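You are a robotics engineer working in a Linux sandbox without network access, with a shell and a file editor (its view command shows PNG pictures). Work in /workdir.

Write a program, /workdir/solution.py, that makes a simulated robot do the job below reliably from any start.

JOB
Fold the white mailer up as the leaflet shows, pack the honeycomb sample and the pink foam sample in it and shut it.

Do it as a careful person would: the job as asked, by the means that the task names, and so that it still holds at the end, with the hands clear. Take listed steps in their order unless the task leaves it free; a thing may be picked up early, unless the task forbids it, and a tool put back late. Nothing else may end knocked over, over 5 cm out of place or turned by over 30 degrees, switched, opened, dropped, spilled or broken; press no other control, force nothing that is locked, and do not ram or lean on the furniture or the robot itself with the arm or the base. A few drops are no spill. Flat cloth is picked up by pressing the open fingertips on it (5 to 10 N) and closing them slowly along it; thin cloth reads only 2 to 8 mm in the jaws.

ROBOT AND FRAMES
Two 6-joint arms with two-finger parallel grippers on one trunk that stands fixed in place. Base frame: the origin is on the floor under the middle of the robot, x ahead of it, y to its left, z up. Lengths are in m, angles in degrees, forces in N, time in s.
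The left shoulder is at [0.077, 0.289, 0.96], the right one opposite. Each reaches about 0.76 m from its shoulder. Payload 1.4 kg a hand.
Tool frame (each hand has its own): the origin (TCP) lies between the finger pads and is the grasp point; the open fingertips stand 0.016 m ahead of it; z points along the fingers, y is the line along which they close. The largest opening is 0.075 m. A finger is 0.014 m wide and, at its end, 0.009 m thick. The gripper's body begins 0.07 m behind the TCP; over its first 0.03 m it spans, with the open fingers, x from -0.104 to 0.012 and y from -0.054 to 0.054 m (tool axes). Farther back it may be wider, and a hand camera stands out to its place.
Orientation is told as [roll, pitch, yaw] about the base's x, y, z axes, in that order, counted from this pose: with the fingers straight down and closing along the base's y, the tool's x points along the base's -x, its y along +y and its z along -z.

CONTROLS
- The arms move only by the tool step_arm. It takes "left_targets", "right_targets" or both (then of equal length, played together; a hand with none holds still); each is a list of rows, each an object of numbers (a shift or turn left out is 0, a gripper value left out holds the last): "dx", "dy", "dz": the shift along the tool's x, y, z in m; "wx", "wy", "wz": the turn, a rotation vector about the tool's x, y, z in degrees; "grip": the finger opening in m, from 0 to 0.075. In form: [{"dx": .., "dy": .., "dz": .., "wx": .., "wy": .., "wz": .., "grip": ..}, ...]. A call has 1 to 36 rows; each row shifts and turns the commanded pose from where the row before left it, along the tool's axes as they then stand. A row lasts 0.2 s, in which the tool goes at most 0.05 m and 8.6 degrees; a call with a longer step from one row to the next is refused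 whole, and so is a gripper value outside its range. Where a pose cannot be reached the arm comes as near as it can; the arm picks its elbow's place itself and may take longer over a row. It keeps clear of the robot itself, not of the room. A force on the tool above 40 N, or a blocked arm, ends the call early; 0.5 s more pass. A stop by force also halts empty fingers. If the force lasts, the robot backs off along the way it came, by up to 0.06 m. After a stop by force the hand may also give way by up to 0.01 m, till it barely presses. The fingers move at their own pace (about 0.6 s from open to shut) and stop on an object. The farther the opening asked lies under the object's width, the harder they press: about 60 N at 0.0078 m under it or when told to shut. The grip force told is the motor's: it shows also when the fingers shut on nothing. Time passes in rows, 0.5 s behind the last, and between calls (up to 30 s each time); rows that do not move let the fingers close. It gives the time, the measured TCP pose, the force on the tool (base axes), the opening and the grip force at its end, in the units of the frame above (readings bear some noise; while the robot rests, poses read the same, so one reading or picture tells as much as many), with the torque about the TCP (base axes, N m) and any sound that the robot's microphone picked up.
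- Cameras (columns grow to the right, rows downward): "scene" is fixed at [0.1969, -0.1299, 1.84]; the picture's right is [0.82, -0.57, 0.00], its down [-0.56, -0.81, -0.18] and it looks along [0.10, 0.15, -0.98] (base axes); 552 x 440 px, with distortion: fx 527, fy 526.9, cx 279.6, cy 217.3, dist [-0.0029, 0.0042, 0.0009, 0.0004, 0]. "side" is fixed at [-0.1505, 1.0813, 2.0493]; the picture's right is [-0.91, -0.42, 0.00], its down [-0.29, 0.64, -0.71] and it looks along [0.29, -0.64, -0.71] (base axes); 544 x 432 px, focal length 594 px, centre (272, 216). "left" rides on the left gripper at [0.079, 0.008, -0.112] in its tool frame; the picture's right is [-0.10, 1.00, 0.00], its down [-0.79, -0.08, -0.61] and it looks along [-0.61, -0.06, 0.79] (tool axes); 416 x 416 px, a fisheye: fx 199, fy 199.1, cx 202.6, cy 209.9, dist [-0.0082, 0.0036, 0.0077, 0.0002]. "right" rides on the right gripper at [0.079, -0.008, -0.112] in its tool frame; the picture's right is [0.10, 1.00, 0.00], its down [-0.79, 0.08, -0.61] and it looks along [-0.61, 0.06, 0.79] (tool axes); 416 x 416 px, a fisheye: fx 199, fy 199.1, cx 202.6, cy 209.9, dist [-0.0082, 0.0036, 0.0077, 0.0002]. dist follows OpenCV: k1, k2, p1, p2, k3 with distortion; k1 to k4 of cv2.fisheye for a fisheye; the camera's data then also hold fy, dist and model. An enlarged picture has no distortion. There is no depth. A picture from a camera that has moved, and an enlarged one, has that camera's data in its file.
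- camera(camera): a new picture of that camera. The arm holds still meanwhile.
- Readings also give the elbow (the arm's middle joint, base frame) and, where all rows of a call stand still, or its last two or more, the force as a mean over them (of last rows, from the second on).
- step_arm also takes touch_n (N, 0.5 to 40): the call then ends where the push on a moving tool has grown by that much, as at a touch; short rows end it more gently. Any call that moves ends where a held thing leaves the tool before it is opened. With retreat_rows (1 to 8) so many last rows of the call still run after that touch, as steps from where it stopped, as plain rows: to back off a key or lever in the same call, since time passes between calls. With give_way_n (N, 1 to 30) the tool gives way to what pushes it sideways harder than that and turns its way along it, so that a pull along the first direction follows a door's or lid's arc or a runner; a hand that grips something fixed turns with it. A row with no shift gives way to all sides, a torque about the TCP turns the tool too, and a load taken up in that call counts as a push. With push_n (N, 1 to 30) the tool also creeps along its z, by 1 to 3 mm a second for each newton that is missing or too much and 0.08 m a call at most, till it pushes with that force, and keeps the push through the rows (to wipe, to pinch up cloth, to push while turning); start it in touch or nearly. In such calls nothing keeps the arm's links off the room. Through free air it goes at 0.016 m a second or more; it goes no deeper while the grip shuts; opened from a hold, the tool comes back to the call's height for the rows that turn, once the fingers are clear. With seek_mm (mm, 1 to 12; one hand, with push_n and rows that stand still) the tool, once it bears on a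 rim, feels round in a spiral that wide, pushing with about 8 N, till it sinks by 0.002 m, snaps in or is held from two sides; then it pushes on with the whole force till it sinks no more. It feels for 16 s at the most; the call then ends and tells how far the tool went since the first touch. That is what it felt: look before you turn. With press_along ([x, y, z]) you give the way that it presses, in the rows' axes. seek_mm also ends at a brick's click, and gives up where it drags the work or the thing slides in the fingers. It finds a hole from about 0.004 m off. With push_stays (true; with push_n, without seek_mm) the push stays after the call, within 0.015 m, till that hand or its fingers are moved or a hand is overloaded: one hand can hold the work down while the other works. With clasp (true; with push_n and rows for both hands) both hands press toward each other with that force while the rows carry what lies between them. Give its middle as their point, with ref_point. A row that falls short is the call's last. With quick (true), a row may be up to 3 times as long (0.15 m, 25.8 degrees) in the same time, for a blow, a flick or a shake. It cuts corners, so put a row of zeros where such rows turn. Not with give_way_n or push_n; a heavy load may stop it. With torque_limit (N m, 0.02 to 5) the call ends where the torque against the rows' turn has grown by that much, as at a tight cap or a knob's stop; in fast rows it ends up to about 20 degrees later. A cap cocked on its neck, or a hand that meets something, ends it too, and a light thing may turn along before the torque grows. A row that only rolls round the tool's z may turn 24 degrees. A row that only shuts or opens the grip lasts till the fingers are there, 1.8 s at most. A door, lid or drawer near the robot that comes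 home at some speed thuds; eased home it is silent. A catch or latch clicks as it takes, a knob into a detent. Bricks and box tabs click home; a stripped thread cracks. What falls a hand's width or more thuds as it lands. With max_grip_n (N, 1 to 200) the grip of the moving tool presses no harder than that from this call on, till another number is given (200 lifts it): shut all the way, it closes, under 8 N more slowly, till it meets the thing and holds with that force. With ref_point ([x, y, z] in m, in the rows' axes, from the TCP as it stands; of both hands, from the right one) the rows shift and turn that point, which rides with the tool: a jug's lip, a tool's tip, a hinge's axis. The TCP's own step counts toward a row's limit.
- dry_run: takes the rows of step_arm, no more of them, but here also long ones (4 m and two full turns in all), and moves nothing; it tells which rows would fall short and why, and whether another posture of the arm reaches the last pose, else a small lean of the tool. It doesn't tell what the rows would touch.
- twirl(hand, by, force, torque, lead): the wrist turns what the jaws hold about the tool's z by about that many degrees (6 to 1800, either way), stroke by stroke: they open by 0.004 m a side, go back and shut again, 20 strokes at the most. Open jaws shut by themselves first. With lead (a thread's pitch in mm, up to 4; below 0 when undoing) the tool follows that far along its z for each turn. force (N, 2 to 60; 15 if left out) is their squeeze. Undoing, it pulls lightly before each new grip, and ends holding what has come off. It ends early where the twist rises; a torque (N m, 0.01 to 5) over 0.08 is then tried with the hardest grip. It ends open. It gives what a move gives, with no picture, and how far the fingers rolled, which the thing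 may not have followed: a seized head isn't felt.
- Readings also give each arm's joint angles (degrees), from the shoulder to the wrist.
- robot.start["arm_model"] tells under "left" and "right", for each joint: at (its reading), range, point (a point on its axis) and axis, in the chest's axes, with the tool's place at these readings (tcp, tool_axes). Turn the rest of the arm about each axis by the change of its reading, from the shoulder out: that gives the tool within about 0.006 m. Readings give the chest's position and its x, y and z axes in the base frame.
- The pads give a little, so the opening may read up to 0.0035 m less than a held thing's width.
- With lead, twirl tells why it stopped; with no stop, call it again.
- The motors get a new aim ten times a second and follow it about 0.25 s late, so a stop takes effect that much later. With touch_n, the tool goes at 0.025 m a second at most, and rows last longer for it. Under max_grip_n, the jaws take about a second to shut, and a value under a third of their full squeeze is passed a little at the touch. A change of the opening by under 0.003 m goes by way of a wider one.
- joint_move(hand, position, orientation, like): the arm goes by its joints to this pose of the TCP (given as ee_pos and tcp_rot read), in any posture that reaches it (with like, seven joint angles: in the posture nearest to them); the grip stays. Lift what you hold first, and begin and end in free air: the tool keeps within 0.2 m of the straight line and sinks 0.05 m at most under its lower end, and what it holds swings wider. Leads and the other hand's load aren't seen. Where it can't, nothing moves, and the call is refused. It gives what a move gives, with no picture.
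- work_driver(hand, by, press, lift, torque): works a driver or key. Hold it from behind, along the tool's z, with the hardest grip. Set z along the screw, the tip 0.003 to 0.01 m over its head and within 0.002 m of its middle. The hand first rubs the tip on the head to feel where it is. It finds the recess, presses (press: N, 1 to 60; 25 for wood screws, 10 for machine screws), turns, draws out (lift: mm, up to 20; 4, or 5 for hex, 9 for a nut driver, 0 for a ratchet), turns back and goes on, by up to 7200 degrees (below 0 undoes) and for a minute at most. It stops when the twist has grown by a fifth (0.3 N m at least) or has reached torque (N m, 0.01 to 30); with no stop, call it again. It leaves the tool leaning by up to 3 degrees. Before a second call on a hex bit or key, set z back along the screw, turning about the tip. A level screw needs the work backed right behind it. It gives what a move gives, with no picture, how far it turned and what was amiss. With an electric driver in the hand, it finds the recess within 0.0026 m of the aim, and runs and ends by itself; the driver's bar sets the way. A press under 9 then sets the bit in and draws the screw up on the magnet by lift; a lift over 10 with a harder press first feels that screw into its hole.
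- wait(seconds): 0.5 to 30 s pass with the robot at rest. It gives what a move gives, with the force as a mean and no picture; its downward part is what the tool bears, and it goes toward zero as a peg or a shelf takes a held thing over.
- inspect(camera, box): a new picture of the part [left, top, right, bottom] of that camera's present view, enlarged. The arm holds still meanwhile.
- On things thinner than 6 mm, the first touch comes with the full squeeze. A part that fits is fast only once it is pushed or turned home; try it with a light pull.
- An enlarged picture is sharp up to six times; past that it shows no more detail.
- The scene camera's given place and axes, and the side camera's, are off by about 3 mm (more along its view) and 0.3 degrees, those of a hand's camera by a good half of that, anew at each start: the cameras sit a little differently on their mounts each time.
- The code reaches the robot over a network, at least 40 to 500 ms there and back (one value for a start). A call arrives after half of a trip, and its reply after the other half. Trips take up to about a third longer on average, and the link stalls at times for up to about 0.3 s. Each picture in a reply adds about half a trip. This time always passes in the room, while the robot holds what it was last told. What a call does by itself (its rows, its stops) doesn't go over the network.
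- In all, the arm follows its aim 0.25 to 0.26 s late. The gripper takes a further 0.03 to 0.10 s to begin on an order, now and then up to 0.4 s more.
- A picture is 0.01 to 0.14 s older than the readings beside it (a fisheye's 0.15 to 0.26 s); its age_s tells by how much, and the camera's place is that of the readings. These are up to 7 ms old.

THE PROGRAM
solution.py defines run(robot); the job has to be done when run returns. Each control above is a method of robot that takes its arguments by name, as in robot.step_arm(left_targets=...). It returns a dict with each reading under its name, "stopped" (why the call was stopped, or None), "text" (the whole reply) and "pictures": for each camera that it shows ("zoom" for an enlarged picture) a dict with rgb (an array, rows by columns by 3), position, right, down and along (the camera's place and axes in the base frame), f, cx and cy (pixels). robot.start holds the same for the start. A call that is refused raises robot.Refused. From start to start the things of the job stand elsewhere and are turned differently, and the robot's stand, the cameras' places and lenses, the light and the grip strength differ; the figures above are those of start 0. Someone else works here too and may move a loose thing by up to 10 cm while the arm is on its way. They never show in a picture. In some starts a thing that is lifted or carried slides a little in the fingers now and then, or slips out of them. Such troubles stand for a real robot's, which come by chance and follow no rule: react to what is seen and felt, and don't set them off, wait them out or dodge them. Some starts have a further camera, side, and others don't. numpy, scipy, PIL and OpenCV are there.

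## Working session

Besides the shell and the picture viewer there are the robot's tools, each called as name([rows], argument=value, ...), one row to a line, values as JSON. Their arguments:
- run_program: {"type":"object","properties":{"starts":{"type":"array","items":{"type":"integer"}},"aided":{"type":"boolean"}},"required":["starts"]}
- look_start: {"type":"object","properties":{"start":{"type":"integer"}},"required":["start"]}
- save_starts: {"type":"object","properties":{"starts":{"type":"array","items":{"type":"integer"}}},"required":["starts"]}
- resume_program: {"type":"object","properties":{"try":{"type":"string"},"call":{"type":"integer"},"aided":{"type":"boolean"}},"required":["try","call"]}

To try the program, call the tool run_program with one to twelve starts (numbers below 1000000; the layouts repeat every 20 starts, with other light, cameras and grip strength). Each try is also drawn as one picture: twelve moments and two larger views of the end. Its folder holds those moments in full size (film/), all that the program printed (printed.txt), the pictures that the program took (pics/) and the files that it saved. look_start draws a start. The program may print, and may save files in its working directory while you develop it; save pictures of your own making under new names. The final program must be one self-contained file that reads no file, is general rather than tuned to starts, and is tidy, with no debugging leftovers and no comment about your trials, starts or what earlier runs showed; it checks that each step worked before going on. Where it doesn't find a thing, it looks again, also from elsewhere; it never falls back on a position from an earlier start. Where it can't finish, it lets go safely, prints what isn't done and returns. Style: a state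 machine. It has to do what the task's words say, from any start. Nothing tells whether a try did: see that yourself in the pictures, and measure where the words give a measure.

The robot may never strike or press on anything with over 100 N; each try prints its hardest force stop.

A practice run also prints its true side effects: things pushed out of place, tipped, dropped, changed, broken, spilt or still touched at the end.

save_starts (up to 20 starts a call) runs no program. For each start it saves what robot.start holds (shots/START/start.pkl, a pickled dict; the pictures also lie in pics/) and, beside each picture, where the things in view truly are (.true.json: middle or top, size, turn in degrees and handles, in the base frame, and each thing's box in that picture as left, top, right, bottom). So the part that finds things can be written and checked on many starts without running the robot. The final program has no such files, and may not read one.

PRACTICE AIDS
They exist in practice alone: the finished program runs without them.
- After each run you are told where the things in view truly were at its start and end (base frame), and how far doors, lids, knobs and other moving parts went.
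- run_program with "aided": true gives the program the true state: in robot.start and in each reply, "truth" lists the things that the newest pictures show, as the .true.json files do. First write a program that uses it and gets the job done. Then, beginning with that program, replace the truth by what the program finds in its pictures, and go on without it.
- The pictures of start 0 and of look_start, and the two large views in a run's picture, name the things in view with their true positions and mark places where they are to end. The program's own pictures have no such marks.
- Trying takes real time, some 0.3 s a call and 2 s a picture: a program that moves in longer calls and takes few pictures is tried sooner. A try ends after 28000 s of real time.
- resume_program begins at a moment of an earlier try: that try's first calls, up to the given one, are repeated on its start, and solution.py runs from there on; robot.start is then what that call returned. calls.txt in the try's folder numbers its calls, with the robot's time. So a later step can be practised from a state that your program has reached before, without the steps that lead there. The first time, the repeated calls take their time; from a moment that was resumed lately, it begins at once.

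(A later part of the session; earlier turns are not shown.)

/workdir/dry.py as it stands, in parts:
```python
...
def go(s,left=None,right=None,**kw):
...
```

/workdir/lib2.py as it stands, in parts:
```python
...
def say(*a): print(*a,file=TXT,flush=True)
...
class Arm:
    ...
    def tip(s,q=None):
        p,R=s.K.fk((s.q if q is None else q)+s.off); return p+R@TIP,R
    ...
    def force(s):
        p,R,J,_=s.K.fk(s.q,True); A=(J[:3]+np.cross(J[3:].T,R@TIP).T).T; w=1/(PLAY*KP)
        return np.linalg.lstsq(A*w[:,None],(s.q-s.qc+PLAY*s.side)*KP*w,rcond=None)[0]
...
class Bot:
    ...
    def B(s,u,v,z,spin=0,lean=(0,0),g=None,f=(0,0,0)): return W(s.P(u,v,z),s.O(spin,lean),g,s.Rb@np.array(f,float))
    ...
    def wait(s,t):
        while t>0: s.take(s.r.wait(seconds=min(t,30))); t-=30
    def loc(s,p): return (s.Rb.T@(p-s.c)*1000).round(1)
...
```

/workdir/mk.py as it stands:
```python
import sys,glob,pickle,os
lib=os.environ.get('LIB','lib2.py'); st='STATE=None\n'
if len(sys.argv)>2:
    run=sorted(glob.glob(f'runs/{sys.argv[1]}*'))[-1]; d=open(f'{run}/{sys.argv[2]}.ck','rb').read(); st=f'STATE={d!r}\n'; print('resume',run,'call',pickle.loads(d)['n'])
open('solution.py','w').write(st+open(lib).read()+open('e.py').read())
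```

resume_program(try="runs/015_start19", call=42, aided=true)

```text
start 19: the program ran to its end; ended at 177 s after 55 calls; force stops 0; side effects: mailer is still touched; picture: runs/017_start19/film.png
truly, at the start (base frame, m): white mailer middle [0.319, 0.122, 0.741], turned -91.0 degrees; honeycomb sample middle [0.42, -0.144, 0.749], turned 72.0 degrees; white mailer inside top [0.323, 0.122, 0.743], turned -91.0 degrees; pink foam sample middle [0.605, -0.082, 0.748], turned 38.0 degrees; white mailer front wall middle [0.238, 0.123, 0.741], turned to -0.0 degrees (shut 90.0, open 0.0); white mailer back wall middle [0.4, 0.121, 0.741], turned to -0.0 degrees (shut 90.0, open 0.0); white mailer left outer wall middle [0.32, 0.25, 0.741], turned to -0.0 degrees (shut 90.0, open 0.0); white mailer left front ear middle [0.241, 0.24, 0.741], turned to -0.0 degrees (shut 90.0, open 0.0); white mailer right outer wall middle [0.318, -0.006, 0.741], turned to -0.0 degrees (shut 90.0, open 0.0); white mailer left back ear middle [0.4, 0.238, 0.741], turned to 0.0 degrees (shut 90.0, open 0.0); white mailer right front ear middle [0.238, 0.005, 0.741], turned to -0.0 degrees (shut 90.0, open 0.0); white mailer left wall top middle [0.321, 0.283, 0.741], turned to -0.0 degrees (shut 90.0, open 0.0); white mailer right back ear middle [0.397, 0.004, 0.741], turned to 0.0 degrees (shut 90.0, open 0.0); white mailer right wall top middle [0.317, -0.039, 0.741], turned to -0.0 degrees (shut 90.0, open 0.0); white mailer lid middle [0.48, 0.12, 0.741], turned to -0.0 degrees (shut 90.0, open 0.0); white mailer left inner wall middle [0.321, 0.315, 0.741], turned to -0.0 degrees (shut 90.0, open 0.0)
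truly, at the end (base frame, m): white mailer middle [0.396, 0.113, 0.741], turned -91.0 degrees; honeycomb sample middle [0.439, -0.155, 0.749], turned 50.0 degrees; white mailer inside top [0.4, 0.113, 0.743], turned -91.0 degrees; pink foam sample middle [0.605, -0.082, 0.748], turned 38.0 degrees; white mailer left front ear middle [0.318, 0.231, 0.742], turned to 0.3 degrees (shut 90.0, open 0.0); white mailer front wall middle [0.316, 0.114, 0.742], turned to 0.2 degrees (shut 90.0, open 0.0); white mailer right outer wall middle [0.395, -0.015, 0.742], turned to 0.6 degrees (shut 90.0, open 0.0); white mailer back wall middle [0.478, 0.112, 0.742], turned to 0.1 degrees (shut 90.0, open 0.0); white mailer right back ear middle [0.474, -0.006, 0.742], turned to 0.2 degrees (shut 90.0, open 0.0); white mailer right wall top middle [0.394, -0.048, 0.742], turned to 0.1 degrees (shut 90.0, open 0.0); white mailer right front ear middle [0.315, -0.004, 0.742], turned to 0.1 degrees (shut 90.0, open 0.0); white mailer left outer wall middle [0.398, 0.241, 0.742], turned to 0.3 degrees (shut 90.0, open 0.0); white mailer right inner wall middle [0.394, -0.08, 0.743], turned to 0.0 degrees (shut 90.0, open 0.0); white mailer left wall top middle [0.398, 0.274, 0.742], turned to -0.0 degrees (shut 90.0, open 0.0); white mailer lid middle [0.557, 0.111, 0.742], turned to -0.1 degrees (shut 90.0, open 0.0); white mailer right lid wing middle [0.556, 0.002, 0.742], turned to 0.2 degrees (shut 90.0, open 0.0)
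truly, parts that move: white mailer front wall turns from 90 (shut) to 0 (open) degrees: -0 at the start, -0 to 7.4 on the way, 0.2 at the end; white mailer back wall turns from 90 (shut) to 0 (open) degrees: -0 at the start, -0 to 0.2 on the way, 0.1 at the end; white mailer left outer wall turns from 90 (shut) to 0 (open) degrees: -0 at the start, -0 to 0.3 on the way, 0.3 at the end; white mailer left front ear turns from 90 (shut) to 0 (open) degrees: -0 at the start, -0 to 0.3 on the way, 0.3 at the end; white mailer right outer wall turns from 90 (shut) to 0 (open) degrees: -0 at the start, -0 to 0.6 on the way, 0.6 at the end; white mailer left back ear turns from 90 (shut) to 0 (open) degrees: 0 at the start, 0 to 0.1 on the way, 0.1 at the end; white mailer right front ear turns from 90 (shut) to 0 (open) degrees: -0 at the start, -0 to 0.1 on the way, 0.1 at the end; white mailer left wall top turns from 90 (shut) to 0 (open) degrees: -0 at the start, -0 to -0 on the way, -0 at the end
```

```bash
cd /workdir && cat runs/017*/log.txt | cut -c1-150
```

```text
press [-22.9  -1.9   1.5] [-0.2  0.  11.6] 0.0 [0.372, 0.114, 0.741]
drag [-22.9   6.5   2.2] [-0.8 -5.4 13. ] 0.1 [0.376, 0.114, 0.741]
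drag [-21.7  17.5   2.1] [-0.7 -5.2 12.1] 0.1 [0.385, 0.113, 0.741]
drag [-21.   25.4   1.9] [-0.4 -5.4 10.7] 0.1 [0.391, 0.112, 0.741]
look left 216 0.19 [-0.3 -1.1 -0.4]
box now [  0.3819   0.1091 -89.0609] 0.7398510099151032
CKPT ready 52
closed down [ -65.3 -127.3    0.1] [ 0.1 -0.5  3.8] 0.1 [0.391, 0.112, 0.741]
slide [ -66.  -112.2    0.6] [-0.9 -5.5  2.2] 0.0 [0.393, 0.112, 0.741]
pre [ -64.2 -113.8    0.8] [-0.5 -2.4  2.4] 0.1 [0.393, 0.112, 0.741]
4 [ -64.3 -114.     2.1] [-0.6 -2.  -0.9] 0.9 [0.393, 0.112, 0.741]
8 [ -64.2 -113.6    5.1] [-0.6 -1.9 -1. ] 3.8 [0.393, 0.112, 0.741]
12 [ -65.2 -112.3    9.3] [-1.  -1.5 -2.9] 6.0 [0.393, 0.112, 0.741]
16 [-56.5 -98.2  17.8] [-0.1 -0.2  0. ] 0.3 [0.393, 0.112, 0.741]
off [ -66.  -124.3   17.7] [-0.7  0.6 -0.1] 0.3 [0.393, 0.112, 0.741]

closed down [ -65.7 -124.2    0.2] [ 0.1 -0.3  5.8] 0.3 [0.393, 0.112, 0.741]
slide [ -66.  -110.7    0.8] [-0.8 -5.4  4.1] 0.1 [0.394, 0.112, 0.741]
pre [ -64.3 -111.2    1.2] [-0.6 -4.1  2.6] 0.2 [0.394, 0.112, 0.741]
4 [ -64.6 -111.3    2.6] [-0.8 -3.7 -0.2] 1.4 [0.394, 0.112, 0.741]
8 [ -64.5 -111.     6.4] [-0.7 -3.7  0.5] 5.1 [0.394, 0.112, 0.741]
12 [ -65.6 -109.8    9.4] [-1.2 -3.1 -1.9] 7.4 [0.394, 0.112, 0.741]
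16 [-49.6 -84.   23. ] [ 0.2 -1.4  4.6] -0.0 [0.394, 0.112, 0.741]
off [ -67.5 -125.3   18.8] [-0.9  0.6 -0.2] 0.0 [0.394, 0.112, 0.741]

fwd8 down [ -66.  -128.2    1. ] [ 0.4 -1.1  5. ] 0.0 [0.394, 0.112, 0.741]
slide [ -59.7 -103.9    3.3] [-0.5 -4.1  1.4] -0.0 [0.394, 0.112, 0.741]
pre [ -57.4 -103.8    3.8] [-0.2 -1.6  0.1] -0.0 [0.394, 0.112, 0.741]
4 [-48.3 -94.5  10.5] [ 0.6 -1.1  0.2] 0.0 [0.394, 0.112, 0.741]
8 [-48.4 -93.1  14.6] [ 0.4 -0.2 -1.8] 0.0 [0.394, 0.112, 0.741]
12 [-48.5 -93.2  18. ] [ 0.5 -0.1 -1.5] 0.0 [0.394, 0.112, 0.741]
16 [-49.9 -94.   21.6] [ 0.4 -0.4 -0.8] 0.0 [0.394, 0.112, 0.741]
off [ -66.5 -122.8   22. ] [-0.9  0.6  0.3] 0.0 [0.394, 0.112, 0.741]

pad down [-64.5 -90.6   3.8] [-0.1 -0.7  2.4] 0.0 [0.394, 0.112, 0.741]
slide [-60.4 -70.5   6.2] [-0.5 -4.4 -0.3] 0.3 [0.396, 0.113, 0.741]
pre [-58.6 -72.6   6.7] [-0.  -0.9 -0.7] 0.3 [0.396, 0.113, 0.741]
4 [-54.3 -68.1  10.9] [ 0.5 -1.2  0.5] 0.2 [0.396, 0.113, 0.741]
8 [-51.8 -65.3  15.4] [ 0.8 -0.7  0.1] 0.2 [0.396, 0.113, 0.741]
12 [-54.4 -65.6  18.3] [ 0.2  0.2 -2.5] 0.2 [0.396, 0.113, 0.741]
16 [-53.7 -64.8  21.1] [ 0.4  0.2 -2.3] 0.2 [0.396, 0.113, 0.741]
off [-63.1 -91.   22.7] [ 0.3 -0.4  1.6] 0.2 [0.396, 0.113, 0.741]

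pad down [-64.5 -91.    3.9] [ 0.1 -1.   3.7] 0.2 [0.396, 0.113, 0.741]
slide [-60.2 -70.    6.2] [-0.4 -4.7  0.8] 0.3 [0.396, 0.113, 0.741]
pre [-58.5 -70.7   7. ] [-0.2 -2.9 -0.1] 0.3 [0.396, 0.113, 0.741]
4 [-57.  -70.5   7.8] [ 0.1 -2.4 -2. ] 0.3 [0.396, 0.113, 0.741]
8 [-47.9 -56.3  17.9] [ 0.9 -1.8  1.1] 0.2 [0.396, 0.113, 0.741]
12 [-47.5 -52.3  22.9] [ 0.7 -0.3 -1.6] 0.2 [0.396, 0.113, 0.741]
16 [-47.8 -52.   26.4] [ 0.6 -0.2 -1.3] 0.2 [0.396, 0.113, 0.741]
off [-66.5 -89.   22.9] [-0.7  0.7 -1. ] 0.2 [0.396, 0.113, 0.741]
```

```bash
cd /workdir && cp e.py e_lift.py && cat > e.py <<'E'
def run(robot):
    b=Bot(robot); B=b.B; X=b.X
    L=lambda u,z,a=0,v=0,f=0:B(u,v,z,0,(a,0),0,(0,0,-f))
    H=lambda z,f=0:B(70,0,z,0,(-35,0),0,(0,0,-f))
    def st(tag): 
        a=b.A['left']; say(tag,b.loc(a.tip()[0]),(b.Rb.T@a.force()).round(1),(b.Rb.T@a.F).round(1),[b.T['left '+k]['now'] for k in('outer wall','wall top','inner wall')])
    b.go(right=[B(72,0,30,40,(-25,10)),H(30),H(9),H(6,14)],v=.01,left=[L(-170,40,50)])
    b.ang={'outerL':85,'topL':18}; b.go(left=[L(-170,70,25),L(-130,45,10)]); st('out')
    for u in(-112,-104,-96,-88,-80,-70,-60): b.go(left=[L(u,45,10)],v=.005,hold=4); st(u)
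    b.go(left=[L(-150,45,10),L(-150,160,0),L(-40,160,0),L(-40,110,0)]); st('in')
    def at(th,r=105,d=8):
        t=np.radians(th); return L(-98-r*np.cos(t)+d*np.sin(t),1+r*np.sin(t)+d*np.cos(t)-8,0,0)
    b.go(left=[at(115)]); st('')
    for low in(65,45,25,5):
        b.go(left=[at(t) for t in range(105,low-1,-10)],v=.02); st('push %d'%low); b.wait(5)
        b.go(left=[at(t) for t in range(low,116,10)],v=.02); st('rest')
    b.go(left=[at(t) for t in range(105,4,-10)]+[L(-195,3,0,0,5)],v=.02); st('flat'); b.wait(30); b.go(left=[at(t) for t in range(15,116,10)],v=.02); st('rest')
E
python3 dry.py 009 a 2>&1| grep -E "slab|body|short" | head -5; python3 mk.py 009 a
```

```text
9 {'l': '124..124 33..33 81..81 8..8'} l.f/outerL=-1@0 l.f/topL=-1@0 l.f/innerL=1@0 l.body/innerL=12@0 r.f/table=1@0 r.f/base=-1@0 
9 {'l': '124..124 33..33 81..81 9..9'} l.f/outerL=0@0 l.f/topL=-1@0 l.f/innerL=-1@0 l.body/innerL=10@0 r.f/table=1@0 r.f/base=-1@0 
9 {'l': '124..124 32..32 81..81 11..11'} l.f/outerL=-1@0 l.f/topL=0@0 l.f/innerL=-1@0 l.body/innerL=9@0 r.f/table=1@0 r.f/base=-1@0 
9 {'l': '124..124 32..32 81..81 12..12'} l.f/outerL=0@0 l.f/topL=0@0 l.f/innerL=-1@0 l.body/innerL=8@0 r.f/table=1@0 r.f/base=-1@0 
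9 {'l': '124..124 32..32 81..81 14..14'} l.f/innerL=-1@0 l.body/innerL=6@0 r.f/table=1@0 r.f/base=-1@0 
resume runs/009_start19 call 99
```

resume_program(try="runs/009_start19", call=99, aided=true)

```text
start 19: the program ran to its end; ended at 382 s after 26 calls; force stops 0; side effects: mailer is still touched; picture: runs/018_start19/film.png
truly, at the start (base frame, m): white mailer middle [0.319, 0.122, 0.741], turned -91.0 degrees; honeycomb sample middle [0.42, -0.144, 0.749], turned 72.0 degrees; white mailer inside top [0.323, 0.122, 0.743], turned -91.0 degrees; pink foam sample middle [0.605, -0.082, 0.748], turned 38.0 degrees; white mailer front wall middle [0.238, 0.123, 0.741], turned to -0.0 degrees (shut 90.0, open 0.0); white mailer back wall middle [0.4, 0.121, 0.741], turned to -0.0 degrees (shut 90.0, open 0.0); white mailer left outer wall middle [0.32, 0.25, 0.741], turned to -0.0 degrees (shut 90.0, open 0.0); white mailer left front ear middle [0.241, 0.24, 0.741], turned to -0.0 degrees (shut 90.0, open 0.0); white mailer right outer wall middle [0.318, -0.006, 0.741], turned to -0.0 degrees (shut 90.0, open 0.0); white mailer left back ear middle [0.4, 0.238, 0.741], turned to 0.0 degrees (shut 90.0, open 0.0); white mailer right front ear middle [0.238, 0.005, 0.741], turned to -0.0 degrees (shut 90.0, open 0.0); white mailer left wall top middle [0.321, 0.283, 0.741], turned to -0.0 degrees (shut 90.0, open 0.0); white mailer right back ear middle [0.397, 0.004, 0.741], turned to 0.0 degrees (shut 90.0, open 0.0); white mailer right wall top middle [0.317, -0.039, 0.741], turned to -0.0 degrees (shut 90.0, open 0.0); white mailer lid middle [0.48, 0.12, 0.741], turned to -0.0 degrees (shut 90.0, open 0.0); white mailer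 left inner wall middle [0.321, 0.315, 0.741], turned to -0.0 degrees (shut 90.0, open 0.0)
truly, at the end (base frame, m): white mailer middle [0.321, 0.115, 0.741], turned -92.0 degrees; honeycomb sample middle [0.42, -0.144, 0.749], turned 72.0 degrees; white mailer inside top [0.325, 0.115, 0.743], turned -92.0 degrees; pink foam sample middle [0.605, -0.082, 0.748], turned 38.0 degrees; white mailer right outer wall middle [0.318, -0.013, 0.742], turned to 0.1 degrees (shut 90.0, open 0.0); white mailer right front ear middle [0.238, 0.0, 0.742], turned to 0.2 degrees (shut 90.0, open 0.0); white mailer right wall top middle [0.317, -0.046, 0.742], turned to -0.0 degrees (shut 90.0, open 0.0); white mailer right back ear middle [0.397, -0.004, 0.742], turned to 0.2 degrees (shut 90.0, open 0.0); white mailer front wall middle [0.24, 0.117, 0.742], turned to 0.0 degrees (shut 90.0, open 0.0); white mailer back wall middle [0.402, 0.113, 0.741], turned to 0.0 degrees (shut 90.0, open 0.0); white mailer left outer wall middle [0.325, 0.242, 0.75], turned to 16.5 degrees (shut 90.0, open 0.0); white mailer right inner wall middle [0.316, -0.078, 0.742], turned to -0.0 degrees (shut 90.0, open 0.0); white mailer left wall top middle [0.326, 0.273, 0.76], turned to 11.0 degrees (shut 90.0, open 0.0); white mailer left front ear middle [0.245, 0.235, 0.742], turned to 0.2 degrees (shut 90.0, open 0.0); white mailer left back ear middle [0.404, 0.23, 0.742], turned to 0.0 degrees (shut 90.0, open 0.0); white mailer left inner wall middle [0.326, 0.302, 0.774], turned to -1.6 degrees (shut 90.0, open 0.0)
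truly, parts that move: white mailer front wall turns from 90 (shut) to 0 (open) degrees: -0 at the start, -0 to -0 on the way, 0 at the end; white mailer back wall turns from 90 (shut) to 0 (open) degrees: -0 at the start, -0 to -0 on the way, 0 at the end; white mailer left outer wall turns from 90 (shut) to 0 (open) degrees: -0 at the start, -0.1 to 130.6 on the way, 16.5 at the end; white mailer left front ear turns from 90 (shut) to 0 (open) degrees: -0 at the start, -0 to 0.2 on the way, 0.2 at the end; white mailer right outer wall turns from 90 (shut) to 0 (open) degrees: -0 at the start, -0 to 0.2 on the way, 0.1 at the end; white mailer left back ear turns from 90 (shut) to 0 (open) degrees: 0 at the start, 0 to 0.1 on the way, 0 at the end; white mailer right front ear turns from 90 (shut) to 0 (open) degrees: -0 at the start, -0 to 0.2 on the way, 0.2 at the end; white mailer left wall top turns from 90 (shut) to 0 (open) degrees: -0 at the start, -0 to 18.5 on the way, 11 at the end
```

```bash
cd /workdir && cat runs/018*/log.txt | cut -c1-150
```

```text
out [-126.1   -2.    43.3] [ 1.4 -0.4 -3.5] [ 0.1 -1.4  1.3] [84.9, 18.5, 1.2]
-112 [-110.5    2.3   44.5] [0.2 0.1 0.9] [-0.1 -3.4  0.3] [84.9, 18.5, 1.2]
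-104 [-102.9    1.4   44.9] [ 0.1 -0.1  0.9] [-1.8 -1.7  0.3] [87.8, 18.5, 1.2]
-96 [-96.1   1.6  44.5] [-0.2 -0.   0.5] [-1.5 -2.5  0.9] [96.4, 18.5, 1.2]
-88 [-89.1   1.1  44.3] [-0.3  0.  -0.4] [-1.5 -3.   0.8] [104.8, 18.5, 1.2]
-80 [-81.8   1.4  44.7] [-0.6  0.   0.4] [-2.4 -2.9  0.4] [113.0, 18.5, 1.2]
-70 [-71.8   1.3  43.7] [-0.6 -0.  -0. ] [-2.7 -3.1  0.1] [123.4, 18.5, 1.2]
-60 [-63.2   1.2  43.8] [-1.   0.1  0.7] [-1.4 -2.1  0.6] [130.6, 18.5, 1.2]
in [-37.9  -1.2 110.5] [ 0.2 -0.4  0.9] [0.2 0.7 0.6] [84.9, 18.5, 1.1]
 [-46.3  -0.1  85.7] [-0.1 -0.1  1. ] [-0.2 -0.6  1.1] [84.9, 18.5, 1.1]
push 65 [-135.2    0.4   91.1] [-0. -0.  1.] [ 1.4  2.8 -0.4] [54.2, 14.8, -0.1]
rest [-46.6   2.2  84.1] [-0.3  0.2  1.5] [-1.9 -1.6  0. ] [66.9, 14.8, -0.1]
push 45 [-167.1   -2.9   72.4] [-0.1 -0.3 -0.6] [ 1.1 -0.4  1.8] [35.5, 12.5, -1.1]
rest [-44.8   1.5  82.6] [ 0.1 -0.   0.1] [-0.8 -2.4  0.1] [54.7, 12.9, -1.1]
push 25 [-188.4   -1.6   43.2] [ 0.3 -0.2  0.8] [0.2 0.4 1.3] [16.6, 12.3, -1.2]
rest [-44.7   0.4  83. ] [ 0.2 -0.1 -0.4] [-1.4 -3.1  0.2] [34.6, 12.9, -1.2]
push 5 [-200.5   -4.9    8.9] [ 0.2 -0.5 -0.1] [ 1.5 -1.1  2.6] [-0.0, 8.9, -2.6]
rest [-43.4   0.9  83.9] [ 0.3 -0.2  0.9] [-2.1 -2.2  0.4] [17.3, 12.8, -1.6]
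flat [-196.9   -6.6    2.4] [-0.4 -0.6  4.9] [-1.8 -3.   8. ] [-0.0, 3.7, -4.0]
rest [-47.1   1.2  84. ] [-0.4  0.1  0.6] [-3.  -3.7  0.3] [16.5, 11.0, -1.6]
```

```bash
cd /workdir; ls; wc -l lib2.py model.py geo.py dry.py mk.py e.py
```

```text
cal.pkl
dry.py
e.py
e_front.py
e_lift.py
geo.py
kin0.py
lib0.py
lib1.py
lib2.py
mk.py
model.py
off.py
pics
rect.py
runs
sheet.py
shots
solution.py
start0
t1.py
t10.py
t2.py
t3.py
t4.py
t5.py
t6.py
t7.py
t8.py
t9.py
tab.py
top.py
v
vis0.py
  276 lib2.py
   26 model.py
   46 geo.py
   26 dry.py
    5 mk.py
   17 e.py
  396 total
```

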